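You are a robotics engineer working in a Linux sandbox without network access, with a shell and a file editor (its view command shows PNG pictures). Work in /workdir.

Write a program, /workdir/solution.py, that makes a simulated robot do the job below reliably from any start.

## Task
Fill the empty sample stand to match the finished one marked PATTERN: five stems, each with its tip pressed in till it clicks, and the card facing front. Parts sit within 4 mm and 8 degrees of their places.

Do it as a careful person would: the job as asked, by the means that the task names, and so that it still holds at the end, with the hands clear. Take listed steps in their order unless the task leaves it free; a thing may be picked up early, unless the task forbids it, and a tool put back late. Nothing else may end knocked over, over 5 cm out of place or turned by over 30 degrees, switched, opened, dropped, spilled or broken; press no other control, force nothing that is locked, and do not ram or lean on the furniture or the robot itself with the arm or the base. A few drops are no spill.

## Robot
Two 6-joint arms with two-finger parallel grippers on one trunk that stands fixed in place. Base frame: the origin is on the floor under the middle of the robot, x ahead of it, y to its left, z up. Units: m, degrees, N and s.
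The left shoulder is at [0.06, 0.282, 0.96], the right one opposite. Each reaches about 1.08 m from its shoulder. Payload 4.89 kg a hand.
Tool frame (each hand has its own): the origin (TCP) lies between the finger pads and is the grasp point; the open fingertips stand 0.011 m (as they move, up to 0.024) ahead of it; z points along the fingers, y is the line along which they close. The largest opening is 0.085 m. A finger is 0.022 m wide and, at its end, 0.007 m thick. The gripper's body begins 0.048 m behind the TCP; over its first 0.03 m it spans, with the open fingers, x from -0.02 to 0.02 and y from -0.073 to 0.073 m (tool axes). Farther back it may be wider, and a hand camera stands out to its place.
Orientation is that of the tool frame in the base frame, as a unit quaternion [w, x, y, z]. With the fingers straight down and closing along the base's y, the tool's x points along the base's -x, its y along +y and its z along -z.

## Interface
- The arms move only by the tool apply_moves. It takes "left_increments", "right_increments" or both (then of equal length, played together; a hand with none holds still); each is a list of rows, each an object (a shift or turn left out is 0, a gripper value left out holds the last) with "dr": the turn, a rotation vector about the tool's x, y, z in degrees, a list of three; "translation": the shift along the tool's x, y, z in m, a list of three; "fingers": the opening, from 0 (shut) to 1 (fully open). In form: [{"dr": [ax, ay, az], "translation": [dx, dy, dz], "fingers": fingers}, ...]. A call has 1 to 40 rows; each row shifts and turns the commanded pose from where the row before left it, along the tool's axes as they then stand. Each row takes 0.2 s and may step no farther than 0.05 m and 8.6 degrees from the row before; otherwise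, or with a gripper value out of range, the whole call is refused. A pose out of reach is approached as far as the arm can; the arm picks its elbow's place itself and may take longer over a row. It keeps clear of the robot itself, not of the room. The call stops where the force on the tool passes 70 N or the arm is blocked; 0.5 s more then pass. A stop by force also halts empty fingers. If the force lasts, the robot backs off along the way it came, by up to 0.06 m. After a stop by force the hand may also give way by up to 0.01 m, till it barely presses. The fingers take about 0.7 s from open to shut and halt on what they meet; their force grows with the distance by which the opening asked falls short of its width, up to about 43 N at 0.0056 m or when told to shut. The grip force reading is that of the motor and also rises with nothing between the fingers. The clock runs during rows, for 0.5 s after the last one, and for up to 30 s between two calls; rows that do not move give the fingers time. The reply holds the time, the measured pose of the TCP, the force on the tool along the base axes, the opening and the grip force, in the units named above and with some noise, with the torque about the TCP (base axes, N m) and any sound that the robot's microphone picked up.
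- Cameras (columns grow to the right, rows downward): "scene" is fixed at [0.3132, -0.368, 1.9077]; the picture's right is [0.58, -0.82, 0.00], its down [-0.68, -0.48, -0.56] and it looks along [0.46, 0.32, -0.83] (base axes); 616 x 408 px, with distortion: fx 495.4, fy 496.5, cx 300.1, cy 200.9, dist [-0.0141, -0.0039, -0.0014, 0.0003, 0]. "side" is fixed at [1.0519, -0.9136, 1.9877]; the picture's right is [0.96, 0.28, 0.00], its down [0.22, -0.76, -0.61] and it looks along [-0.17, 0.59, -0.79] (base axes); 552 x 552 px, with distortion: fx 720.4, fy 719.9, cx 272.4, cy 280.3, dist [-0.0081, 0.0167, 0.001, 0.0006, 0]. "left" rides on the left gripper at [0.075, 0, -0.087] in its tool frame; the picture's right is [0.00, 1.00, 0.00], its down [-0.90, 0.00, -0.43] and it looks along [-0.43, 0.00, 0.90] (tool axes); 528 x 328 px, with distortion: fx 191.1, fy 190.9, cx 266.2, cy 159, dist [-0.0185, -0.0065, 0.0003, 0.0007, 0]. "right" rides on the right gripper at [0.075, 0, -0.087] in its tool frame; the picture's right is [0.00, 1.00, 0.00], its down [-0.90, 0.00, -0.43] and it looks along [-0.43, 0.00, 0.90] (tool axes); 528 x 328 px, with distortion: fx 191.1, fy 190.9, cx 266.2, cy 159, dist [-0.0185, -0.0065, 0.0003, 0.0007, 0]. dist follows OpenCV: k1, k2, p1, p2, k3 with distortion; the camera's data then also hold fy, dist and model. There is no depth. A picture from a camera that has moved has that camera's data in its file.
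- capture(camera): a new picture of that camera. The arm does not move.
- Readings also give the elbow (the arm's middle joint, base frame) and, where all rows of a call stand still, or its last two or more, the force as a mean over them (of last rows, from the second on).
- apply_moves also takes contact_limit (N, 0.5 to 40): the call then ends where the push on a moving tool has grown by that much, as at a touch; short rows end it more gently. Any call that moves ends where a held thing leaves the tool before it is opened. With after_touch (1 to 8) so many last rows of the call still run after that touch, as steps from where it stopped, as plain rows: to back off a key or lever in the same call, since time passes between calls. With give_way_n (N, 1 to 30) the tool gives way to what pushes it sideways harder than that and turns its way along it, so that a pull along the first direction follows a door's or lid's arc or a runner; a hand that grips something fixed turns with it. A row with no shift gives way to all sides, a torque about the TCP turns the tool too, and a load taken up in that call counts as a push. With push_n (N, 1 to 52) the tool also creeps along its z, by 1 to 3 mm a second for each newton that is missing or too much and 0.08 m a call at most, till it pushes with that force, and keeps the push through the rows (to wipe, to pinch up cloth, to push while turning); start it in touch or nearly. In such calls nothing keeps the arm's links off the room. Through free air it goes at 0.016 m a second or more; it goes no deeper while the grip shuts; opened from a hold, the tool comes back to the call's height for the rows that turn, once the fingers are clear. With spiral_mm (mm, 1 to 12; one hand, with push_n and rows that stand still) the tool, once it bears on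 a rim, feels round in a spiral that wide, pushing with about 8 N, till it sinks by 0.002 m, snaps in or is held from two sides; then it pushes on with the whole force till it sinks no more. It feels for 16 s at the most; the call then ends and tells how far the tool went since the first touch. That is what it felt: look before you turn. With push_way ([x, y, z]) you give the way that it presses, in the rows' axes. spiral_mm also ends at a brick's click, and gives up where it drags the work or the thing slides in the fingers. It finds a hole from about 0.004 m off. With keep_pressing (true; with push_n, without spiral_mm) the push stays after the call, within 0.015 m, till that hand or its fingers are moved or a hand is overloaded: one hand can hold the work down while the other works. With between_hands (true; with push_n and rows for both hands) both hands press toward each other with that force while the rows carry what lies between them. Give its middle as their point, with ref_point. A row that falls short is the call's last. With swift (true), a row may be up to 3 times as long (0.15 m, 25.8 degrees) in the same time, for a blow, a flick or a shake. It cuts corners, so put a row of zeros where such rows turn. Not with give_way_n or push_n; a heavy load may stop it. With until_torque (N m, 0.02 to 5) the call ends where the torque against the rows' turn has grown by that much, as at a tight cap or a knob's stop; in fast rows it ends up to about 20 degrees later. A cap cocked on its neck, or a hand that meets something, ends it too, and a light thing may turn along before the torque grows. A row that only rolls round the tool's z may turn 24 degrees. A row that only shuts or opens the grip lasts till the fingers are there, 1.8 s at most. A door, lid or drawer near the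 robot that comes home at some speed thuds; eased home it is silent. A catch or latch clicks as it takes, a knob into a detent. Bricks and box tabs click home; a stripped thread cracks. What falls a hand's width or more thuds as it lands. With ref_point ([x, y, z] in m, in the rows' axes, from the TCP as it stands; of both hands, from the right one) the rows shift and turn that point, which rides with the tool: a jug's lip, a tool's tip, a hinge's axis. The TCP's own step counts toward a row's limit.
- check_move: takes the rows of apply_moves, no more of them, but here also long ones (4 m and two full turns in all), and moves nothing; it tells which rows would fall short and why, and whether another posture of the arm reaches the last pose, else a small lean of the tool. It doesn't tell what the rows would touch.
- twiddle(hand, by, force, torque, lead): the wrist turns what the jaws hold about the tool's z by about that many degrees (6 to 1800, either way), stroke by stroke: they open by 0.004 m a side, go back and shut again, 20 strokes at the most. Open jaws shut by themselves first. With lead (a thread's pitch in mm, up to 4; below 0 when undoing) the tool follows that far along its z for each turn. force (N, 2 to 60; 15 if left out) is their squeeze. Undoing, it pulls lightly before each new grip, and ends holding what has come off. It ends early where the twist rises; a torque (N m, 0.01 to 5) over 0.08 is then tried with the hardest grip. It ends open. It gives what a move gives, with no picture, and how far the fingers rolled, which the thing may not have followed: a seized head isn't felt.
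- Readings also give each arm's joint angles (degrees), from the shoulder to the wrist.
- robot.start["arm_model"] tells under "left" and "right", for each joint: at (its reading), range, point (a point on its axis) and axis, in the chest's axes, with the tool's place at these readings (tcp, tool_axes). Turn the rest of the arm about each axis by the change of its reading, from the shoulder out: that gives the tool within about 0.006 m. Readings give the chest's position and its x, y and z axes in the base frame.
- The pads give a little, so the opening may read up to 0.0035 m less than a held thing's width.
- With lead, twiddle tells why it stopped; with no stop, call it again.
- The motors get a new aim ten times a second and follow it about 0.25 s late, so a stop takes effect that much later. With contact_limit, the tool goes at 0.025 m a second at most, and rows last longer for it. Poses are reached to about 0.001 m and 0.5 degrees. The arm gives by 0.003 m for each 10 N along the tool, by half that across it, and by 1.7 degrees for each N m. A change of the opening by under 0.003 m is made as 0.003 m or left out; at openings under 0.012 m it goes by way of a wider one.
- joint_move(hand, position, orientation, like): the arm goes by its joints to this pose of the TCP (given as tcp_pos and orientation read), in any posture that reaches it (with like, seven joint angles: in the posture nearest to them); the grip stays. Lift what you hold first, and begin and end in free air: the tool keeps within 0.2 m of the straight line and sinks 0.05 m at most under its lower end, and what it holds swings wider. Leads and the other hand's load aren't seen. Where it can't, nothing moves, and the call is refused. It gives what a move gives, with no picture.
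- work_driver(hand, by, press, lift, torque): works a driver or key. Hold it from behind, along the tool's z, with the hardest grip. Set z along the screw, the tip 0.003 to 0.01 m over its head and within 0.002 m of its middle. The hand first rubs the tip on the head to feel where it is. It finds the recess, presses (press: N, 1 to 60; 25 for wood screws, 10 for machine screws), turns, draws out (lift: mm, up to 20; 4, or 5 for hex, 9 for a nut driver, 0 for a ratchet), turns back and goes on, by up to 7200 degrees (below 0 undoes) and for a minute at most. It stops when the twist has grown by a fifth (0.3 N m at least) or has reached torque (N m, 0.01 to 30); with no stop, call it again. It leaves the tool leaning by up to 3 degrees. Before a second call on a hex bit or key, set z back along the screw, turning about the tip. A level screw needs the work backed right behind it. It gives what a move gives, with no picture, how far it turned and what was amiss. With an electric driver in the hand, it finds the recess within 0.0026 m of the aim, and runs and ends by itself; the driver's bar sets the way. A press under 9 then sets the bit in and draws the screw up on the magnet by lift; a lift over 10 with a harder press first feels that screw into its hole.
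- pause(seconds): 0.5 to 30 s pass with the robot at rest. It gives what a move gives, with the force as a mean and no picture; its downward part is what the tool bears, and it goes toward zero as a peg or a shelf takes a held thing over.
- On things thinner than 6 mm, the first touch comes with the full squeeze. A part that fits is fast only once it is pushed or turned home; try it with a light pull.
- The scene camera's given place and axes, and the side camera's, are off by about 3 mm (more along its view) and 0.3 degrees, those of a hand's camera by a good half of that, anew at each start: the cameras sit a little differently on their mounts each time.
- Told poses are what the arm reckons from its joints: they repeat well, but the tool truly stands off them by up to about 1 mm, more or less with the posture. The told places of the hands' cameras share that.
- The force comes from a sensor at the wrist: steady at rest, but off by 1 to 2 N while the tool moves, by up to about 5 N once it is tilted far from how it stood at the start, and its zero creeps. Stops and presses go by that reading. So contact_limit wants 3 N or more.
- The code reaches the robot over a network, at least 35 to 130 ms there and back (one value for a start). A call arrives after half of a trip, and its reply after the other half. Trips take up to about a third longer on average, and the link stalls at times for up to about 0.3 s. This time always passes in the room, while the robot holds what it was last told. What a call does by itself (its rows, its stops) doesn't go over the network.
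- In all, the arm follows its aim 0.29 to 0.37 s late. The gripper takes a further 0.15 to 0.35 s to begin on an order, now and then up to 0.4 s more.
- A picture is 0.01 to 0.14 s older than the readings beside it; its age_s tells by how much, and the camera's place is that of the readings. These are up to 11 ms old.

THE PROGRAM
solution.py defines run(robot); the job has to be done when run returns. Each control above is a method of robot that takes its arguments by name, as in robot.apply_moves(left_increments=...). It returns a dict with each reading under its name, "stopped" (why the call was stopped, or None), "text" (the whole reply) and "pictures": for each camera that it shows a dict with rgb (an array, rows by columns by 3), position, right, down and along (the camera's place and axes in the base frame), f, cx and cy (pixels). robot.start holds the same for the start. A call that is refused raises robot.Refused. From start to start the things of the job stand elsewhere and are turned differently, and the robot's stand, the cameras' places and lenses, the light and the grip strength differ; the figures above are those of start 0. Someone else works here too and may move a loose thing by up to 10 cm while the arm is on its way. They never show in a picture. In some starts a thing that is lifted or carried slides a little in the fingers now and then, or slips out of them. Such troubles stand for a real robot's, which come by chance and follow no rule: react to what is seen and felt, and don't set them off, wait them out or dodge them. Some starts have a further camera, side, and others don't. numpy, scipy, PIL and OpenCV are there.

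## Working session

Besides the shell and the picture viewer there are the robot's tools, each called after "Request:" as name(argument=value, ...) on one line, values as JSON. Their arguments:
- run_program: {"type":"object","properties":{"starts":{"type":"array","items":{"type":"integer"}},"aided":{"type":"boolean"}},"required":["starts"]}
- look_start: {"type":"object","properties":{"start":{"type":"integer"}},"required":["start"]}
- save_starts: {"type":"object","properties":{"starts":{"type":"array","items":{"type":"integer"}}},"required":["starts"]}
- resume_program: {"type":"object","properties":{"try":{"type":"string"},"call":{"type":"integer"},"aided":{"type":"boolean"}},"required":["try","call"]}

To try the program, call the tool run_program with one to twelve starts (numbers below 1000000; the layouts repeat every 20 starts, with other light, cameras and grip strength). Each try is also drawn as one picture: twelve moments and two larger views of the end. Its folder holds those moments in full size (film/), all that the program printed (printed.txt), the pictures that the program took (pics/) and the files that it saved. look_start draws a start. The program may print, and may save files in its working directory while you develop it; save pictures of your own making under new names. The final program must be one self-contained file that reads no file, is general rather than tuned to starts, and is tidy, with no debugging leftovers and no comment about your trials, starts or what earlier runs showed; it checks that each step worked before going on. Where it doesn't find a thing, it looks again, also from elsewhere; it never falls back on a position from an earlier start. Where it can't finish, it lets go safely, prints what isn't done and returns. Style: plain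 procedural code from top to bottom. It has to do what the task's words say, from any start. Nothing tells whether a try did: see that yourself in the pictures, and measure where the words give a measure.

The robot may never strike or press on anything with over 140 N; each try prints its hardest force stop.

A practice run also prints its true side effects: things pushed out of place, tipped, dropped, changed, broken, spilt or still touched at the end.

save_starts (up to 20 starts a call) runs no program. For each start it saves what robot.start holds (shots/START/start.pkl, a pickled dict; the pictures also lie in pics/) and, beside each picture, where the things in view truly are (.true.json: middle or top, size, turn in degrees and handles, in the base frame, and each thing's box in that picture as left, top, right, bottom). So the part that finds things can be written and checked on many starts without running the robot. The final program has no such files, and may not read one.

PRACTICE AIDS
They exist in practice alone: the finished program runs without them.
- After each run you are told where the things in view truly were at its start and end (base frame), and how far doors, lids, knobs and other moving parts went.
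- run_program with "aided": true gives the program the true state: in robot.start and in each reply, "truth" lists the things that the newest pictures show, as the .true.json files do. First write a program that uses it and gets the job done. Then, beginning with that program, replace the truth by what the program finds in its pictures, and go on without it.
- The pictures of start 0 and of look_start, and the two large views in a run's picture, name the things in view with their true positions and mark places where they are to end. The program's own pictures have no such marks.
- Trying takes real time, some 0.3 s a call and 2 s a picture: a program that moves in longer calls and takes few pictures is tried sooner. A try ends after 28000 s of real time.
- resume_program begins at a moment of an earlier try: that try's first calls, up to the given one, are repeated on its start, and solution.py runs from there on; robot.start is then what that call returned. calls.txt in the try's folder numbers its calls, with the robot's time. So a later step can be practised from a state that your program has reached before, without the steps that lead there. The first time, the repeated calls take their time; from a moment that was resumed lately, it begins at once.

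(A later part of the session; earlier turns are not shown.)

```bash
cd /workdir; cat src/p2*; cat src/p3*
```

```text
# ---------------------------------------------------------------- pictures

def picture(cell, hand, raw):
    """A hand camera's picture, with its hand's pose and with colours relative to the bench's."""
    place, mount = cell.mounts[hand]
    axes = np.array([raw["right"], raw["down"], raw["along"]], float)
    facing = axes.T @ mount
    pose = np.array(raw["position"], float) - facing @ place, facing
    pic = SimpleNamespace(hand=hand, raw=raw, axes=axes, pose=pose, image=raw["rgb"].astype(np.float32),
                          eye=carry(pose, place + cell.lens_shift[hand]))
    pic.mask = open_view(pic, finger_bodies(pose, opening(cell, hand)), 1)
    points = grid(np.arange(*cell.area[:2], 0.005), np.arange(*cell.area[2:], 0.005), [BENCH])
    pixels = project(pic, points[ground(cell, points) == BENCH])
    bare = pic.mask * open_view(pic, [body for name in cell.spots for body in bodies_of(cell, name, cell.spots[name])])
    colours = sample(pic.image, pixels)[sample(bare, pixels) > 0.99]
    if len(colours) > 100:
        ranked = colours[np.argsort(colours.sum(1))]
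        cell.white[hand] = ranked[int(0.55 * len(ranked)):int(0.8 * len(ranked))].mean(0)
    pic.image /= cell.white[hand]
    return pic


def take(cell, hand):
    return picture(cell, hand, cell.robot.capture(camera=hand)["pictures"][hand])


def pads(end, width, half=11, thick=8):
    return [block((-half, half), (s * width * 500, s * (width * 500 + thick)),
                  (end * 1000 - 37.5, end * 1000)) for s in (-1, 1)]


def finger_bodies(pose, width):
    """Convex bodies that cover the two fingers."""
    end, half = finger_end(width) * 1000, width * 500
    bodies = pads(end / 1000, width, 10.3)
    for s in (-1, 1):
        bodies.append(block((-11, 10), (s * (half + 7), s * (half + 15)), (end - 50, end - 12)))
        bodies.append(np.vstack([block((-17, 17), (s * (half + 4), s * (half + 23)), [end - 30]),
                                 block((-19, 14), (s * 3, s * 72), [-62])]))
    bodies.append(block((-20, 14), (-45, 45), (-62, -48)))
    return [carry(pose, body) for body in bodies]


def flatten(pic, points):
    seen = (points - pic.eye) @ pic.axes.T
    return seen[..., :2] / np.maximum(seen[..., 2:], 1e-3)


def project(pic, points):
    x, y = np.moveaxis(np.clip(flatten(pic, points), -2.5, 2.5), -1, 0)
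    k1, k2, p1, p2, k3 = pic.raw["dist"]
    r2 = x * x + y * y
    gain = 1 + np.minimum(r2, 3) * (k1 + np.minimum(r2, 3) * (k2 + np.minimum(r2, 3) * k3))
    return np.stack([pic.raw["f"] * (x * gain + 2 * p1 * x * y + p2 * (r2 + 2 * x * x)) + pic.raw["cx"],
                     pic.raw["fy"] * (y * gain + p1 * (r2 + 2 * y * y) + 2 * p2 * x * y) + pic.raw["cy"]],
                    -1) - 0.5


def sample(image, pixels):
    """Bilinear look-up; zero outside the picture."""
    flat = np.asarray(pixels, np.float32).reshape(-1, 2)
    padded = np.pad(flat, ((0, -len(flat) % 1024 + 1024), (0, 0))).reshape(-1, 1024, 2)
    values = cv2.remap(image, padded[..., 0], padded[..., 1], cv2.INTER_LINEAR)
    return values.reshape(-1, *image.shape[2:])[:len(flat)].reshape(pixels.shape[:-1] + image.shape[2:])


def open_view(pic, bodies, margin=2):
    """Mask of the pixels that the bodies don't cover."""
    mask = np.ones(pic.image.shape[:2], np.uint8)
    for body in bodies:
        if ((body - pic.eye) @ pic.axes[2]).min() > 0.005:
            cv2.fillConvexPoly(mask, cv2.convexHull(np.round(project(pic, body)).astype(np.int32)), 0)
    size = np.ones((2 * margin + 1,) * 2, np.uint8)
    return cv2.erode(mask, size, borderValue=0).astype(np.float32)


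def changes(view, empty):
    """The view with only what has come into it since the empty picture was taken."""
    gain = np.median((view.image + 0.05) / (empty.image + 0.05), axis=(0, 1))
    return SimpleNamespace(**{**vars(view), "image": view.image - gain * empty.image})


def nearness(pic, points):
    """A weight that favours the pictures taken from close by."""
    return (0.3 / np.linalg.norm(points - pic.eye, axis=-1)) ** 4


def likeness(colours, wanted, shade=0.35, tint=0.12):
    """1 where the colours are the wanted one, falling to 0; shading counts less than hue."""
    def split(c):
        level = np.mean(c, -1, keepdims=True)
        return np.log(level[..., 0] + 0.12), (c - level) / (level + 0.15)

    (level, hue), (level0, hue0) = split(colours), split(np.array(wanted))
    slack = tint + 0.25 * np.linalg.norm(hue0, axis=-1)
    return np.exp(-0.5 * ((level - level0) ** 2 / shade ** 2 + ((hue - hue0) ** 2).sum(-1) / slack ** 2))


# ---------------------------------------------------------------- fitting models to edges

def outline(pic, bodies):
    """Points along the silhouettes of convex bodies, as weights on the bodies' stacked corners.

    Returns the two corner indices and the fraction for each point, and its normal in the picture.
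    Points that another body covers are left out."""
    corners = np.vstack(bodies)
    flat = flatten(pic, corners) * pic.raw["f"]
    firsts = np.cumsum([0] + [len(body) for body in bodies])
    hulls = [a + cv2.convexHull(flat[a:b].astype(np.float32), returnPoints=False)[:, 0]
             for a, b in zip(firsts, firsts[1:])]
    found = []
    for hull in hulls:
        after = np.roll(hull, -1)
        run = np.r_[0, np.cumsum(np.linalg.norm(flat[after] - flat[hull], axis=1))]
        count = int(np.clip(run[-1] / 1.5, 8, 300))
        along = (np.arange(count) + 0.5) * run[-1] / count
        i = np.clip(np.searchsorted(run, along) - 1, 0, len(hull) - 1)
        a, b, part = hull[i], after[i], (along - run[i]) / (run[i + 1] - run[i] + 1e-12)
        at = flat[a] + (flat[b] - flat[a]) * part[:, None]
        keep = np.ones(count, bool)
        for other in hulls:
            if other is not hull:
                edge = flat[np.roll(other, -1)] - flat[other]
                out = edge[:, ::-1] * [1, -1] / (np.linalg.norm(edge, axis=1, keepdims=True) + 1e-12)
                keep &= ((at[:, None] - flat[other]) * out).sum(-1).max(1) > 0.7
        found.append((a[keep], b[keep], part[keep]))
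    a, b, part = (np.concatenate(column) for column in zip(*found))
    edge = flat[b] - flat[a]
    return a, b, part[:, None], edge[:, ::-1] * [1, -1] / (np.linalg.norm(edge, axis=1)[:, None] + 1e-12)


def edge_offsets(pic, pixels, normals, reach):
    """Distance in pixels along each normal to the strongest near edge, and its strength."""
    steps = np.arange(-reach - 1, reach + 1.01, 0.5)
    line = pixels[:, None] + steps[:, None] * normals[:, None]
    tangent = (normals[:, ::-1] * [1, -1])[:, None]
    profile = sum(sample(pic.image, line + k * tangent) for k in (-0.8, 0, 0.8)) / 3
    slope = np.linalg.norm(profile[:, 2:] - profile[:, :-2], axis=-1)
    peak = (slope[:, 1:-1] >= slope[:, 2:]) & (slope[:, 1:-1] >= slope[:, :-2])
    best = np.argmax(peak * slope[:, 1:-1] * np.exp(-0.85 * (steps[2:-2] / reach) ** 2), 1)
    rows = np.arange(len(slope))
    before, at, after = (slope[rows, best + k] for k in range(3))
    finer = 0.25 * np.clip((before - after) / np.minimum(before - 2 * at + after, -1e-6), -1, 1)
    return steps[2:-2][best] + finer, at * peak[rows, best]


def fit(pics, model, guess, spread, reaches=(3, 2, 1.5, 1.5), contrast=0.1):
    """Adjust the numbers of model(numbers, pic) -> bodies till the outlines lie on edges.

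    Returns the numbers and the share of the visible outline that has an edge under it."""
    guess, spread = np.array(guess, float), np.array(spread, float)
    numbers = guess
    for reach in reaches:
        slopes, offsets, weights = [], [], []
        for pic in pics:
            a, b, part, normals = outline(pic, model(numbers, pic))
            pixels = []
            for trial in [numbers, *(numbers + np.diag(spread) / 100)]:
                corners = np.vstack(model(trial, pic))
                pixels.append(project(pic, corners[a] * (1 - part) + corners[b] * part))
            seen = sample(pic.mask, pixels[0]) > 0.99
            offset, strength = edge_offsets(pic, pixels[0], normals, reach)
            slopes.append(100 * ((np.array(pixels[1:]) - pixels[0]) * normals).sum(-1).T[seen])
            offsets.append(offset[seen])
            weights.append(np.minimum(strength[seen] / contrast, 1) ** 2)
        slopes, offsets, weights = np.vstack(slopes), np.concatenate(offsets), np.concatenate(weights)
        if len(offsets) < 8:
            return guess, 0.0
        step = np.zeros(len(guess))
        for scale in (reach, reach / 2, reach / 3, max(reach / 4, 0.4)):
            trust = weights / (1 + ((offsets - slopes @ step) / scale) ** 2) ** 2
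            step = np.linalg.solve(slopes.T @ (slopes * trust[:, None]) + np.eye(len(guess)) / 2,
                                   slopes.T @ (trust * offsets) + (guess - numbers) / spread / 2)
        numbers = numbers + step * spread
    return numbers, float(np.mean(weights * (abs(offsets - slopes @ step) < 0.7)))


def edge_scores(pics, bodies, shifts, contrast=0.1):
    """For each shift of the bodies, how well their outlines meet edges (0 to 1)."""
    total, count = np.zeros(len(shifts)), np.zeros(len(shifts))
    corners = np.vstack(bodies)
    for pic in pics:
        a, b, part, normals = outline(pic, bodies)
        pixels = project(pic, corners[a] * (1 - part) + corners[b] * part + shifts[:, None])
        smooth = cv2.GaussianBlur(pic.image, (0, 0), 0.7)
        step = sample(smooth, pixels + 0.7 * normals) - sample(smooth, pixels - 0.7 * normals)
        seen = sample(pic.mask, pixels) > 0.99
        total += (np.tanh(np.linalg.norm(step, axis=-1) / (2 * contrast)) * seen).sum(1)
        count += seen.sum(1)
    return total / np.maximum(count, 0.5 * count.max() + 10)


def calibrate(cell, hand, pics):
    """Find the camera's true place on the hand from the open fingers in its pictures."""
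    bare = [SimpleNamespace(**{**vars(pic), "mask": open_view(pic, finger_bodies(pic.pose, FULL_OPENING)[2:], 1)})
            for pic in pics]
    shape = pads(0.0099, FULL_OPENING, 9.1)
    steps = span(0.005, 0.001)
    shifts = grid(steps, steps, 2 * steps) @ cell.mounts[hand][1]
    scores = sum(edge_scores([pic], [carry(pic.pose, pad) for pad in shape], -shifts @ pic.pose[1].T, 0.25)
                 for pic in bare)
    shift, _ = fit(bare, lambda n, pic: [carry(pic.pose, pad - n) for pad in shape],
                   shifts[scores.argmax()], [0.003] * 3, contrast=0.2)
    cell.lens_shift[hand] = cell.lens_shift[hand] + shift
    for pic in pics:
        pic.eye = pic.eye + pic.pose[1] @ shift


# ---------------------------------------------------------------- the things on the bench
# Colours are relative to the bench's top; sizes are in mm.

BLACK, YELLOW, MAROON, ROSE = (0.22, 0.22, 0.22), (1.0, 0.82, 0.25), (0.6, 0.28, 0.38), (0.85, 0.7, 0.75)
CREAM, GREY, WHITE = (1.09, 1.08, 0.98), (0.79, 0.8, 0.81), (0.85, 0.83, 0.77)
PINK, BLUE, GOLD, GREEN = (0.8, 0.47, 0.53), (0.22, 0.37, 0.58), (0.68, 0.52, 0.2), (0.26, 0.48, 0.3)
RED, BROWN, BRASS = (0.62, 0.16, 0.15), (0.4, 0.26, 0.18), (0.53, 0.43, 0.19)
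STEEL, FLOCK, SOOT = (0.5, 0.51, 0.51), (0.72, 0.72, 0.69), (0.11, 0.11, 0.11)


def rod(grip, lie, *pieces):
    """A round part made of pieces (colour, (height, radius), ...), measured from its foot.

    grip is the height at which it is held, lie the angle of its axis when it lies on its side."""
    rings = np.array([(h / 1000, np.interp(h, *np.transpose(profile)) / 1000, *colour)
                      for colour, *profile in pieces
                      for h in np.arange(profile[0][0] + 0.75, profile[-1][0], 1.5)])
    heights, radii = rings[:, 0], rings[:, 1]
    return SimpleNamespace(bodies=[lathe(*profile) for _, *profile in pieces], heights=heights, radii=radii,
                           colours=rings[:, 2:], length=pieces[-1][-1][0] / 1000, grip=grip / 1000, lie=lie,
                           rest=max(radii * np.sin(np.radians(lie)) - heights * np.cos(np.radians(lie))))


SHANK = (WHITE, (0, 1.0), (0.8, 1.5), (6, 1.5))
STEMS = {name + " stem": rod(44, 92, (colour, (0, 9), (19, 9)), (colour, (19, 3.2), (54, 3.2)))
         for name, colour in dict(pink=PINK, white=WHITE, blue=BLUE, gold=GOLD, green=GREEN).items()}
TIPS = {
    "lip brush": rod(16, 87, SHANK, (BRASS, (6, 3.5), (19, 3.7)),
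                     (BROWN, (19, 3.7), (23, 4.5), (27, 4.2), (31, 2.8), (36, 0.4))),
    "mascara brush": rod(18, 94, SHANK, (SOOT, (6, 3), (11, 3)), (SOOT, (11, 4.5), (36, 3))),
    "silicone tip": rod(14, 104, SHANK, (RED, (6, 3), (9, 5.2), (12, 6), (17, 5.7), (24, 3.4), (31, 0.5))),
    "flocked tip": rod(20, 91, SHANK, (FLOCK, (6, 3), (18, 4.8), (22, 4.8), (27, 3.8), (31, 2), (32, 0.8))),
    "steel ball tip": rod(20, 77, SHANK, (STEEL, (6, 3), (14, 3)),
                          (STEEL, *[(20 - 6 * np.cos(a), 6 * np.sin(a)) for a in np.linspace(0.1, 3.1, 12)])),
}
RODS = {**STEMS, **TIPS}

SOCKETS = block([-14], np.arange(2, -3, -1) * 42, [8])
STEM_HOLES = block([0], np.arange(2, -3, -1) * 46, [7])
TIP_HOLES = block([-35], np.arange(2, -3, -1) * 42, [8])
TIP_SEAT = 0.048 * UP
STAND_SLOT, BOARD_SLOT = np.array([0.022, 0, 0.019]), np.array([0.04, 0, 0.014])

CARD = block((-1, -0.9), (-95, 95), (0, 88))
SHAPES = {"card": [CARD], **{name: part.bodies for name, part in RODS.items()}}
PATTERN_ROW = np.vstack([block((-23, 23), (-93, 93), (20, 92)), block((-66, -40), (-42, 42), [0])])
MAT, WOOD = (0.93, 0.93, 0.93), (0.5, 0.37, 0.26)
BACKDROPS = {None: [MAT, WOOD], "tip board": [GREY], "stem board": [CREAM], "stand": [BLACK]}
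STAND_BOXES = [((-35, 35), (-110, 110), 19.5), ((14, 30), (-101.5, 101.5), 31)]
BOXES = {"pattern": STAND_BOXES, "stand": STAND_BOXES, "stem board": [((-25, 25), (-115, 115), 12)],
         "tip board": [((-55, 55), (-110, 110), 14), ((32, 48), (-101.5, 101.5), 30)]}


def rim(x, y, z):
    """Points round the front and the ends of a rectangle."""
    return np.vstack([block([-x], span(y, 4), [z]), block(span(x, 4), (-y, y), [z])])


# Each look is a list of (colours, tint tolerance, weight, points of one height).
VIVID = [PINK, BLUE, GOLD, GREEN]
LOOKS = {
    "pattern": [([BLACK], 0.12, 1, block(span(28, 4), span(104, 4), [19])),
                ([YELLOW], 0.12, 2, block(span(8, 4) - 53, span(32, 4), [0])),
                ([BLACK], 0.12, -1, rim(45, 122, 10))],
    "stand": [([BLACK], 0.12, 1, block(span(32, 4), span(108, 4), [12])),
              ([BLACK], 0.12, -1, rim(46, 122, 0))],
    "tip board": [([MAROON], 0.03, 1, block(span(4, 4) + 40, span(92, 4), [93])),
                  ([MAROON], 0.03, -1, block(span(4, 4) + 40, (-110, -106, -102, 102, 106, 110), [93])),
                  ([ROSE], 0.015, 0.5, block([40], span(92, 4), [50])),
                  ([GREY], 0.02, 0.5, block(span(40, 4) - 10, span(104, 4), [14]))],
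    "stem board": [([CREAM], 0.015, 1, block((-21, -17, 17, 21), span(112, 4), [12])),
                   ([CREAM], 0.015, -1, rim(36, 126, 6)),
                   (VIVID, 0.05, 1, block(span(4, 4), np.add.outer(span(92, 46), span(4, 4)).ravel(), [22])),
< truncated lines 282-331 >
...it's support."""
    shifts = grid(span(reach, 0.001), span(reach, 0.001), [0])
    yaws = span(4, 1)
    scores = [edge_scores(pics, bodies_of(cell, name, guess + [0, 0, yaw]), shifts) for yaw in yaws]
    i, j = np.unravel_index(np.argmax(scores), np.shape(scores))
    return fit(pics, lambda spot, _: bodies_of(cell, name, spot), guess + shifts[j] + [0, 0, yaws[i]],
               (0.002, 0.002, 1.5), reaches=(2, 1.5, 1.5))


# ---------------------------------------------------------------- finding stems and tips

def rod_bodies(name, foot, axis):
    return [carry((foot, turn(swing(UP, axis))), body) for body in RODS[name].bodies]


def place(foot, axis=UP, score=1.0):
    """Where a stem or tip is; "loose" marks one that stands in no hole."""
    return SimpleNamespace(foot=foot, axis=axis, score=score, loose=False)


def middle_of(name, found):
    return found.foot + found.axis * RODS[name].length / 2


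def lean_of(found):
    return np.degrees(np.arccos(np.clip(found.axis[2], -1, 1)))


def direction(headings, leans):
    headings, leans = np.radians(np.broadcast_arrays(headings, leans))
    return np.stack([np.cos(headings) * np.sin(leans), np.sin(headings) * np.sin(leans), np.cos(leans)], -1)


def match(pics, name, feet, axes, backdrop=None, above=0.0):
    """How well a stem or tip shows at each of the places: its own colours, standing out all round.

    backdrop lists the colours of the ground that it lies on, where that is known.  Only what is
    more than "above" from its foot counts."""
    part, axes = RODS[name], np.broadcast_to(axes, feet.shape)[:, None]
    heights, radii = np.r_[part.heights, -0.003, part.length + 0.003], np.r_[part.radii, 0.003, 0.003]
    centres = feet[:, None] + heights[:, None] * axes
    total, weights = np.zeros((2, len(feet), len(part.radii)))
    for pic in pics:
        if not sample(pic.mask, project(pic, centres[::5, ::4])).any():
            continue
        sideways = np.cross(axes, centres - pic.eye)
        far, wide = np.linalg.norm(centres - pic.eye, axis=-1), np.linalg.norm(sideways, axis=-1) + 1e-9
        middle = project(pic, centres)
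        across = project(pic, centres + sideways * (radii / wide)[..., None]) - middle
        beyond = across * (1 + 1.8 / (np.linalg.norm(across, axis=-1, keepdims=True) + 1e-9))
        inside = sample(pic.image, np.array([middle + 0.45 * across, middle - 0.45 * across]))
        outside = sample(pic.image, np.array([middle + beyond, middle - beyond]))
        ridge = np.sqrt(np.maximum(((outside - inside).prod(0)).sum(-1), 0))[:, :-2]
        body, ends = inside.mean(0)[:, :-2], inside.mean(0)[:, -2:]
        lit = 1 + 0.35 * np.maximum(np.cross(axes, sideways)[:, :-2, 2:] / wide[:, :-2, None], 0)
        shown = likeness(body, lit * part.colours, tint=0.07) * np.tanh(ridge / 0.15)
        apart = np.linalg.norm(ends - np.average(body, 1, part.radii)[:, None], axis=-1).mean(1)
        shown *= 0.5 + 0.5 * np.minimum(apart / (ridge.mean(1) + 0.02), 1)[:, None]
        if backdrop:
            ring = np.array([middle + 3 * beyond - 2 * across, middle - 3 * beyond + 2 * across])
            plain = np.max([likeness(sample(pic.image, ring), colour, 0.3, 0.08) for colour in backdrop], 0)
            odd = sample(pic.mask, ring) * (1 - plain)
            shown *= (1 - odd.mean((0, 2)))[:, None] ** 2
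        seen = sample(pic.mask, np.array([middle + beyond, middle, middle - beyond])).min(0) > 0.99
        weight = (seen * (wide / far) ** 2 * (0.25 / far) ** 3)[:, :-2]
        total, weights = total + shown * weight, weights + weight
    shares = np.sqrt(part.radii) * (part.heights > above)
    covered = np.minimum(weights / 0.15, 1) * shares
    return (covered * total / (weights + 1e-9)).sum(1) / np.maximum(covered.sum(1), 0.75 * shares.sum())


def cover_scores(view, name, pose, shifts):
    """For each shift of a stem or tip, the square mm of change that it covers, less those of no change."""
    part, axis = RODS[name], pose[1][:, 2]
    across = np.multiply.outer(np.outer((-0.6, 0, 0.6), part.radii), unit(np.cross(axis, pose[0] - view.eye)))
    pixels = project(view, pose[0] + part.heights[:, None] * axis + across + shifts[:, None, None])
    changed = np.tanh((np.linalg.norm(sample(view.image, pixels), axis=-1) / 0.1) ** 2)
    return (sample(view.mask, pixels) * (2 * changed - 1) * np.minimum(part.radii, 0.003) * 1000).sum((1, 2))


def best_match(pics, name, feet, axes, backdrop=None, above=0.0):
    scores = match(pics, name, feet, axes, backdrop, above)
    best = scores.argmax()
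    return place(feet[best], np.broadcast_to(axes, feet.shape)[best], scores[best])


def standing_near(pics, name, foot, reach=0.003, backdrop=None, above=0.0):
    steps = span(reach, 0.0015)
    return best_match(pics, name, foot + grid(steps, steps, [0]), UP, backdrop, above)


def lying(name, points, headings):
    """Feet and axes of a part that lies flat with its middle over these points of the ground."""
    part, axes = RODS[name], direction(headings, RODS[name].lie)
    return points + part.rest * UP - axes * [1, 1, 0] * part.length / 2, axes


def lying_near(pics, name, point, backdrop):
    """The best place for a lying part round a point, searched coarsely and then finely."""
    facing = 0.0
    for along, step, turns in ((0.3 * RODS[name].length, 0.005, span(180, 15)), (0.004, 0.002, span(12, 6))):
        a, b, angles = grid(span(along, step), span(0.003, step / 2), facing + turns).T
        points = point + a[:, None] * direction(angles, 90) + b[:, None] * direction(angles + 90, 90)
        found = best_match(pics, name, *lying(name, points, angles), backdrop)
        facing, point = bearing(found.axis), np.r_[middle_of(name, found)[:2], point[2]]
    return found


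def hunt(pics, name, middle, facing):
    """The best place for a part in any attitude, given how it shows in the first picture.

    A sweep along that picture's line of sight is followed by a random search that closes in."""
    half, random = RODS[name].length / 2, np.random.default_rng(0)
    nearer, along, leans = grid(np.arange(-0.021, 0.04, 0.003), span(0.35 * half, 0.35 * half), span(60, 15) + 60).T
    middles = middle + np.outer(nearer, unit(pics[0].eye - middle)) + np.outer(along, heading(facing))
    axes = direction(facing, leans)
    for spread in (1, 1, 0.7, 0.5, 0.35, 0.25):
        parents = np.argsort(-match(pics, name, middles - half * axes, axes))[np.arange(300) % 20]
        noise = spread * random.normal(size=(2, 300, 3)) * (np.arange(300) >= 20)[:, None]
        middles, axes = middles[parents] + 0.0025 * noise[0], axes[parents] + 0.15 * noise[1]
        axes /= np.linalg.norm(axes, axis=1, keepdims=True)
    return best_match(pics, name, middles - half * axes, axes)


def settle(pics, name, found):
    """Fit a loose part closely to the edges.  With only one picture, its height and lean are kept.

    The result's "sharp" tells how well its outline meets edges."""
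    free = len(pics) > 1

    def placed(numbers):
        axis = direction(*numbers[3:])
        return numbers[:3] - axis * RODS[name].length / 2, axis

    middle, facing = middle_of(name, found), bearing(found.axis)
    across, turns = (0.001, span(4, 4)) if free else (0.006, span(12, 4))
    shifts = grid(span(0.009, 0.001), span(across, 0.001), [0])
    shifts = shifts @ [found.axis if free else heading(facing), heading(facing + 90), UP]
    trials = [np.r_[middle, facing + angle, lean_of(found)] for angle in turns]
    scores = [edge_scores(pics, rod_bodies(name, foot, axis), shifts) + match(pics, name, foot + shifts, axis)
              for foot, axis in map(placed, trials)]
    i, j = np.unravel_index(np.argmax(scores), np.shape(scores))
    numbers, support = fit(pics, lambda n, _: rod_bodies(name, *placed(n)), trials[i] + np.r_[shifts[j], 0, 0],
                           (0.001, 0.001, 0.002 if free else 1e-6, 3, 5 if free else 0.01), (2, 1.5, 1.5))
    foot, axis = placed(numbers)
    found = place(foot, axis, match(pics, name, foot[None], axis)[0])
    found.loose, found.sharp = True, edge_scores(pics, rod_bodies(name, foot, axis), np.zeros((1, 3)))[0] + support / 4
    return found


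def at_rest(cell, name, found):
    """The place, set exactly upright or exactly flat on the ground if it is nearly so."""
    middle = middle_of(name, found)
    foot, axis = lying(name, np.r_[middle[:2], level_under(cell, middle)], bearing(found.axis))
    if lean_of(found) < 8:
        found.foot, found.axis = middle - UP * RODS[name].length / 2, UP
    elif abs(lean_of(found) - RODS[name].lie) < 12 and abs(middle_of(name, place(foot, axis)) - middle)[2] < 0.003:
        found.foot, found.axis = foot, axis
    return found


def ground(cell, points):
    """Height of the bench, board or stand under each point."""
    levels = np.full(len(points), BENCH)
    for name, spot in cell.spots.items():
        inside = distance(points * [1, 1, 0], [prism(spot, *BOXES[name][0])]) < 0
        levels[inside] = BENCH + BOXES[name][0][2] / 1000
    return levels


def level_under(cell, point):
    return ground(cell, point[None])[0]


def specks(cell, pics, area, level, count):
    """The points of the ground at that height where something small stands out most."""
    xs, ys = np.arange(*area[:2], 0.0015), np.arange(*area[2:], 0.0015)
    points = grid(xs, ys, [level])
    cells = points.reshape(len(xs), len(ys), 3) + 0.005 * UP
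    total, weights = 0.0, 0.3
    for pic in pics:
        plain = cv2.medianBlur(np.uint8(np.clip(pic.image * 160, 0, 255)), 21) / np.float32(160)
        odd = np.linalg.norm(cv2.GaussianBlur(pic.image, (0, 0), 0.8) - plain, axis=-1)
        pixels = project(pic, cells)
        weight = (sample(pic.mask, pixels) > 0.99) * nearness(pic, cells)
        total, weights = total + weight * np.sqrt(sample(odd, pixels)), weights + weight
    strength = cv2.GaussianBlur(np.float32(total / weights), (0, 0), 2.5)
    peaks = np.flatnonzero(strength == cv2.dilate(strength, np.ones((13, 13))))
    peaks = peaks[ground(cell, points[peaks]) == level]
    return points[peaks[np.argsort(-strength.ravel()[peaks])[:count]]]


def assign(pics, names, feet):
    """Give each of the parts its own one of the places where they may stand: {name: (index, score)}."""
    table = np.reshape([standing_near(pics, name, foot).score for name in names for foot in feet], (-1, len(feet)))
    return {list(names)[i]: (j, table[i, j]) for i, j in zip(*linear_sum_assignment(-table))}


def screened(pics, bodies):
    """The pictures with whatever these bodies cover left out."""
    return [SimpleNamespace(**{**vars(pic), "mask": pic.mask * open_view(pic, bodies)}) for pic in pics]


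def holes(cell, name, points):
    return carry(on_bench(cell.spots[name]), points)


def find_standing(cell, pics):
    """The best place for each stem and tip: at its goal if it was put there, else in a hole of its board."""
    places = {}
    for names, feet in ((STEMS, holes(cell, "stem board", STEM_HOLES)), (TIPS, holes(cell, "tip board", TIP_HOLES))):
        for name, (index, score) in assign(pics, [name for name in names if name not in cell.placed], feet).items():
            places[name] = place(feet[index], UP, score)
    for name in cell.placed:
        foot = goal_of(cell, name)[0]
        places[name] = place(foot, UP, standing_near(pics, name, foot, above=0.022 * (name in STEMS)).score)
    return places


def known_parts(cell):
    """Bodies that cover the parts already found, and the pattern's."""
    bodies = [body for name, found in cell.parts.items() for body in rod_bodies(name, found.foot, found.axis)]
    return bodies + [carry(on_bench(cell.spots["pattern"]), PATTERN_ROW)]


def ground_views(cell, pics, support, area):
    """The pictures with only an area of the bench (support None) or the top of a board left in."""
    covers = [body for name, spot in cell.spots.items() for body in bodies_of(cell, name, spot)[name == support:]]
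    views = screened(pics, covers + known_parts(cell))
    if support:
        x, y, top = BOXES[support][0]
        tiles = [carry(on_bench(cell.spots[support]), block(x, y, [top]))]
    else:
        tiles = [grid(area[:2], (y, y + 0.051), [BENCH]) for y in np.arange(*area[2:], 0.05)]
    for view in views:
        view.mask *= cv2.erode(1 - open_view(view, tiles, 0), np.ones((3, 3)))
    return views


def measure_area(cell, pics):
    """Find the strip of bare bench between the front edge and the fixtures at the back."""
    front, back, right, left = cell.area
    wider = front - 0.06, back + 0.06, right, left
    xs, ys = np.arange(*wider[:2], 0.002), np.arange(right + 0.15, left - 0.1, 0.004)
    cells = grid(xs, ys, [BENCH]).reshape(len(xs), len(ys), 3)
    total, weights = 0.0, 1e-3
    for view in ground_views(cell, pics, None, wider):
        pixels = project(view, cells)
        weight = (sample(view.mask, pixels) > 0.99) * nearness(view, cells)
        total = total + weight * likeness(sample(view.image, pixels), MAT, 0.2, 0.05)
        weights = weights + weight
    bare = xs[total.sum(1) / weights.sum(1) > 0.65]
    cell.area = (bare[0] - 0.035, bare[-1], right, left) if len(bare) > 100 else (front - 0.035, back, right, left)


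def loose_near(views, name, point, backdrop=None):
    """The best match of a part that lies near a point of the ground, or stands there."""
    return max(lying_near(views, name, point, backdrop), standing_near(views, name, point, 0.009, backdrop),
               key=lambda found: found.score)


def loose_candidates(cell, pics, names, area):
    """Places (score, name, point of the ground) where the parts may be, the likeliest first."""
    candidates = []
    for support, backdrop in BACKDROPS.items():
        views = ground_views(cell, pics, support, area)
        level = BENCH + BOXES[support][0][2] / 1000 if support else BENCH
        for point in specks(cell, views, area, level, 4 if support else 30):
            near = sorted(views, key=lambda view: -nearness(view, point) * sample(view.mask, project(view, point)))
            for name in names:
                found = loose_near(near[:3], name, point, backdrop)
                candidates.append((found.score, name, np.r_[middle_of(name, found)[:2], level]))
    return sorted(candidates, key=lambda candidate: -candidate[0])


def card_shows(pics, pose):
    """How well the dark band along the top of the card's front shows, if the card stands in this pose."""
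    points = carry(pose, block([-1], span(88, 4), (76, 79, 82)))
    total, weights = 0.0, 1e-3
    for pic in pics:
        pixels, square = project(pic, points), (points - pic.eye) @ pose[1][:, 0]
        weight = (sample(pic.mask, pixels) > 0.99) * nearness(pic, points) * np.maximum(square, 0) ** 2
        total, weights = total + weight * likeness(sample(pic.image, pixels), MAROON, tint=0.03), weights + weight
    return float(np.mean(total / weights))
```

```bash
cd /workdir; sed -n 68,128p src/p3.py; cat src/p4.py
```

```text
                  ([MAROON], 0.03, -1, block(span(4, 4) + 40, (-110, -106, -102, 102, 106, 110), [93])),
                  ([ROSE], 0.015, 0.5, block([40], span(92, 4), [50])),
                  ([GREY], 0.02, 0.5, block(span(40, 4) - 10, span(104, 4), [14]))],
    "stem board": [([CREAM], 0.015, 1, block((-21, -17, 17, 21), span(112, 4), [12])),
                   ([CREAM], 0.015, -1, rim(36, 126, 6)),
                   (VIVID, 0.05, 1, block(span(4, 4), np.add.outer(span(92, 46), span(4, 4)).ravel(), [22])),
                   (VIVID, 0.05, -1, block((-18, 0, 18), span(92, 46)[1:] - 23, [22]))],
}


# ---------------------------------------------------------------- finding the stands and boards

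def best_spot(pics, look, taken, near, reach):
    """The spot whose colours best match a look, near a point and off the spots already taken."""
    xs, ys = near[0] + span(min(reach, 0.3) + 0.15, 0.004), near[1] + span(reach + 0.15, 0.004)
    maps = []
    for colours, tint, _, points in look:
        cells = grid(xs, ys, [BENCH + points[0, 2]]).reshape(len(xs), len(ys), 3)
        total, seen = 0.0, 1e-3
        for pic in pics:
            pixels = project(pic, cells)
            weight = (sample(pic.mask, pixels) > 0.99) * nearness(pic, cells)
            image = sample(cv2.GaussianBlur(pic.image, (0, 0), 0.7), pixels)
            total = total + weight * np.max([likeness(image, c, tint=tint) for c in colours], 0)
            seen = seen + weight
        maps.append(np.float32(total / seen))
    centres = grid(xs, ys, [0])
    free = (abs(centres[:, :2] - near[:2]) < [min(reach, 0.3), reach]).all(1)
    for spot in taken:
        free &= distance(centres, [prism(spot, (-55, 55), (-150, 150), 0)]) > 0
    best = (-np.inf, None)
    for yaw in span(45, 3):
        score = 0
        for (_, _, weight, points), likely in zip(look, maps):
            kernel = np.zeros((81, 81), np.float32)
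            cells = np.round(points @ turn(UP, yaw).T / 0.004).astype(int) + 40
            np.add.at(kernel, (cells[:, 0], cells[:, 1]), weight / len(points))
            score = score + cv2.filter2D(likely, -1, kernel, borderType=cv2.BORDER_CONSTANT).ravel() * free
        best = max(best, (score.max(), (*centres[score.argmax(), :2], yaw)))
    return np.array(best[1]), best[0]


def card_pose(name, spot):
    """The pose of a card that stands in the slot of that stand or board."""
    pose = on_bench(spot)
    return carry(pose, BOARD_SLOT if name == "tip board" else STAND_SLOT), pose[1]


def bodies_of(cell, name, spot):
    """The boxes that a stand or board is made of, and its card if it has one."""
    cards = [carry(card_pose(name, spot), CARD)] if name in ("pattern", cell.card_in) else []
    return [carry(on_bench(spot), block(x, y, (0, top))) for x, y, top in BOXES[name]] + cards


def fit_spot(cell, pics, name, guess, reach=0.008):
    """Fit a stand or board to the edges near a guess.  Returns its spot and the fit's support."""
    shifts = grid(span(reach, 0.001), span(reach, 0.001), [0])
    yaws = span(4, 1)
    scores = [edge_scores(pics, bodies_of(cell, name, guess + [0, 0, yaw]), shifts) for yaw in yaws]
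    i, j = np.unravel_index(np.argmax(scores), np.shape(scores))
    return fit(pics, lambda spot, _: bodies_of(cell, name, spot), guess + shifts[j] + [0, 0, yaws[i]],

# ---------------------------------------------------------------- planning

HOVER_OPENING = 0.05
WATCH_OPENING = 0.02
RAISED = 0.045


def bounding(spot, body):
    """The prism round a body, square to a spot."""
    points = local(on_bench(spot), body) * 1000
    low, high = points.min(0), points.max(0)
    return prism(spot, (low[0], high[0]), (low[1], high[1]), high[2])


def standing_things(cell, skip=()):
    """Prisms round the stands, the boards, the cards and the parts."""
    prisms = [prism(cell.spots["pattern"], (-23, -5), (-93, 93), 98)]
    for name, spot in cell.spots.items():
        count = 3 if name == "pattern" or "card" not in skip else 2
        prisms += [bounding(spot, body) for body in bodies_of(cell, name, spot)[:count]]
    for name, found in cell.parts.items():
        if name not in skip:
            prisms += [bounding((*found.foot[:2], bearing(found.axis)), body)
                       for body in rod_bodies(name, found.foot, found.axis)]
    return prisms


def obstacles(cell, skip=(), level=BENCH):
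    """Whatever stands higher than a level, with fences for the fixtures round the work area.

    The rear fence makes room for a skipped part that lies beyond it."""
    front, back, right, left = cell.area
    back = max([back] + [middle_of(name, cell.parts[name])[0] + 0.025 for name in skip if name in cell.parts])
    fences = [prism((back, 0, 0), (0, 500), (-900, 900), 50), prism((back, 0, 0), (35, 500), (-900, 900), 110),
              prism((front, left, 0), (0, 500), (60, 500), 50), prism((front, right, 0), (0, 500), (-500, -60), 50)]
    return [box for box in fences + standing_things(cell, skip) if box[-1] > level + 0.002]


def hands_for(point):
    return sorted(SIDE, key=lambda hand: -SIDE[hand] * (point[1] - 0.03))


def arm_points(hand, pose, width):
    """Points on the gripper and round the wrist."""
    ball = 0.06 * grid(*[(-1, 0, 1)] * 3) / np.sqrt(2)
    return np.vstack([carry(pose, hand_points(width)), *(centre + ball for centre in posture(hand, pose)[1])])


def viewpoint(cell, hand, target, options, skip=(), other_arm=None):
    """The hand's pose for the first of the options that gives a free view of a target.

    An option is the line of sight and the way of the fingers, each (azimuth, tilt), and the distance.
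    While parts are lost, the hand keeps above anything that they may be."""
    prisms, screens = obstacles(cell, skip), standing_things(cell, skip)
    prisms.append(prism((0, 0, 0), (0, 2000), (-2000, 2000), 0 if other_arm else 62))
    if not other_arm:
        prisms.append(prism(cell.spots["stand"], (-23, -5), (-93, 93), 92))
    for line, fingers, reach in options:
        sight, axes, away = tool(*line)[:, 2], tool(*fingers), np.arange(0.008, reach, 0.004)
        pose = target - reach * sight - axes @ cell.mounts[hand][0], axes
        if not posture(hand, pose):
            continue
        if (distance(target - np.outer(away, sight), screens) < np.minimum(away / 5, 0.006)).any():
            continue
        if clearance(hand, pose, hand_points(WATCH_OPENING), prisms) < 0.015:
            continue
        if other_arm and other_arm.query(arm_points(hand, pose, WATCH_OPENING), 1, 0, 2, 0.03)[0].min() < 0.02:
            continue
        return pose
    return None


def close_views(lines, reaches=(0.17, 0.2, 0.24)):
    """Options for viewpoint along these lines of sight, such that the fingers don't hide the target."""
    ways = [(azimuth, tilt) for azimuth in (0, 45, -45, 90, -90) for tilt in (0, 20, -20, 35, -35, 50)]
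    for reach, line, fingers in itertools.product(reaches, lines, ways):
        x, y, z = tool(*line)[:, 2] @ tool(*fingers)
        if -0.45 * z < x < 0.1 * z and abs(y) < 0.7 * z:
            yield line, fingers, reach


def lies(found):
    return found.axis[2] < 0.8


def floor_for(cell, name):
    """The height down to which the fingers may go round a part: the ground, or a little under one that leans."""
    found = cell.parts[name]
    centre = found.foot + RODS[name].grip * found.axis
    return max(level_under(cell, centre), centre[2] - 0.009 if lies(found) else BENCH)


def standing_grips(cell, name, hand):
    """Slanting grips, as deep as the room over the ground allows."""
    found, part = cell.parts[name], RODS[name]
    centre, lean = found.foot + part.grip * found.axis, turn(swing(UP, found.axis))
    room = centre[2] - floor_for(cell, name) - 0.0015
    for tilt in (40, 45, 34, 50, 25) if name in TIPS else (38, 45, 30, 52, 20, 10):
        sin, cos = np.sin(np.radians(tilt)), np.cos(np.radians(tilt))
        deep = np.clip((room - 0.011 * sin) / cos, 0.004, 0.007)
        between_pads = [max(0.011 - (room - deep * cos) / sin, -0.002), 0, 0.024 - deep]
        for azimuth in -SIDE[hand] * np.array([0, 15, -15, 30, -30, 45, -45, 60, -60, 80, -80]):
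            axes = lean @ tool(azimuth, tilt)
            pose = centre - axes @ between_pads, axes
            yield pose, compose(inverse(pose), (found.foot, lean @ turn(UP, azimuth))), 0.024


def lying_grips(cell, name, tilts, skews, flips=(1,)):
    """Grips with the corners of the pads right under the part, on the ground if it lies flat."""
    found, part = cell.parts[name], RODS[name]
    for skew, tilt, flip in itertools.product(skews, tilts, flips):
        centre, width = found.foot + part.grip * found.axis, 0.022
        if abs(skew) > 20:
            centre, width = middle_of(name, found), round(width + part.length * abs(np.sin(np.radians(skew))), 3)
        azimuth = bearing(found.axis) + 90 - 90 * flip
        corner = [0.011 * np.clip(flip * tilt / 10, -1, 1), 0, finger_end(width)]
        floor = np.r_[centre[:2], floor_for(cell, name) + 0.001]
        pose, square = ((floor - axes @ corner, axes)
                        for axes in (tool(azimuth + skew, flip * tilt), tool(azimuth, flip * tilt)))
        attitude = turn(UP, azimuth) @ turn([0, 1, 0], flip * lean_of(found))
        yield pose, compose(inverse(square), (found.foot, attitude)), width


def card_grips(cell, hand):
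    card = card_pose(cell.card_in, cell.spots[cell.card_in])
    for tilt, along in ((0, 0), (15, 0), (25, 0.02), (35, 0.02), (35, 0.05), (45, 0.05), (50, 0.075), (60, 0.08)):
        for flip in (1, -1):
            axes = tool(cell.spots[cell.card_in][2] - flip * SIDE[hand] * 90, flip * tilt)
            pose = carry(card, [0, SIDE[hand] * along, 0.078]) - axes @ [0, 0, 0.012], axes
            yield pose, compose(inverse(pose), card), 0.02


def goal_of(cell, name, turned=0):
    """The pose in which a thing is to end; stems and tips may be turned about their axes."""
    if name == "card":
        return card_pose("stand", cell.spots["stand"])
    socket = holes(cell, "stand", SOCKETS[cell.sockets[name]])
    return socket + TIP_SEAT * (name in TIPS), turn(UP, cell.spots["stand"][2] + turned)


def stem_for(cell, tip):
    return next(name for name in STEMS if cell.sockets[name] == cell.sockets[tip])


def partners(cell, name):
    return (name, stem_for(cell, name)) if name in TIPS else (name,)


def depth_of(name):
    """How far a thing goes in."""
    return 0.006 if name in TIPS else 0.012


def plan_put(cell, name, hand, grip):
    """How the thing is turned to suit the hand, and the pose from which the other hand watches."""
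    yaw, side = cell.spots["stand"][2], SIDE[hand]
    skip = partners(cell, name)
    prisms = obstacles(cell, skip)
    for turned in (0,) if name == "card" else (45, 35, 55, 25, 15, 0, -15):
        goal = goal_of(cell, name, -side * turned)
        pose = compose(goal, inverse(grip))
        if clearance(hand, pose, hand_points(0.022), prisms) < (0.002 if name == "card" else 0.004):
            continue
        other_arm = cKDTree(np.vstack([arm_points(hand, shifted(pose, rise * UP), 0.022) for rise in (0, RAISED / 2, RAISED)]))
        if name == "card":
            options = [((yaw + side * off, 50), (yaw + side * (off - 20), 45), reach)
                       for reach in (0.2, 0.23, 0.26, 0.3) for off in (10, 25, 40)]
        else:
            slopes = (70, 62) if name in TIPS else (55, 62)
            options = [((yaw + side * (apart - turned), slope), (yaw + side * (apart - turned - aside), slope - slant), reach)
                       for reach in (0.13, 0.15, 0.18, 0.22) for slope in slopes for apart in (100, 85, 70)
                       for aside, slant in ((25, 5), (38, 5), (30, 15)) if apart - turned <= 70]
        target = goal[0] + (0.04 if name == "card" else depth_of(name)) * UP
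        view = viewpoint(cell, OTHER[hand], target, options, skip, other_arm)
        if view:
            return -side * turned, view
    return None


def plan_pick(cell, name, hands=None):
    """A hand, its pose, the thing's pose in it and the opening, such that the thing can go straight in."""
    found = cell.parts.get(name)
    prisms = obstacles(cell, (name,), floor_for(cell, name) if found else BENCH)
    for hand in hands or hands_for(found.foot if found else cell.spots[cell.card_in]):
        if name == "card":
            grips = card_grips(cell, hand)
        elif lies(found):
            grips = lying_grips(cell, name, np.array([44, 40, 48, 36, 52]) - lean_of(found), (0, 6, -6, 12, -12))
        else:
            grips = standing_grips(cell, name, hand)
        hopeless = []
        for pose, grip, width in grips:
            if any(np.allclose(grip[1], axes) for axes in hopeless) or clearance(hand, pose, hand_points(width), prisms) < 0.004:
                continue
            if plan_put(cell, name, hand, grip):
                return SimpleNamespace(hand=hand, pose=pose, grip=grip, width=width)
            hopeless.append(grip[1])
    return None


def plan_rescue(cell, name, hands=None):
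    """Any grip, as upright as may be, with which an awkwardly lying part can be moved elsewhere."""
    found = cell.parts[name]
    prisms = obstacles(cell, (name,), floor_for(cell, name))
    for margin in (0.004, 0.001, -0.003) if cell.card_in == "stand" else (0.004, 0.001):
        for hand in hands or hands_for(found.foot):
            for pose, grip, width in lying_grips(cell, name, (0, 15, -15, 30, -30, 45, -45), (0, 15, -15, 30, -30, 45, -45, 90, 75, -75), (1, -1)):
                if clearance(hand, pose, hand_points(width), prisms) > margin:
                    return SimpleNamespace(hand=hand, pose=pose, grip=grip, width=width)
    return None
```

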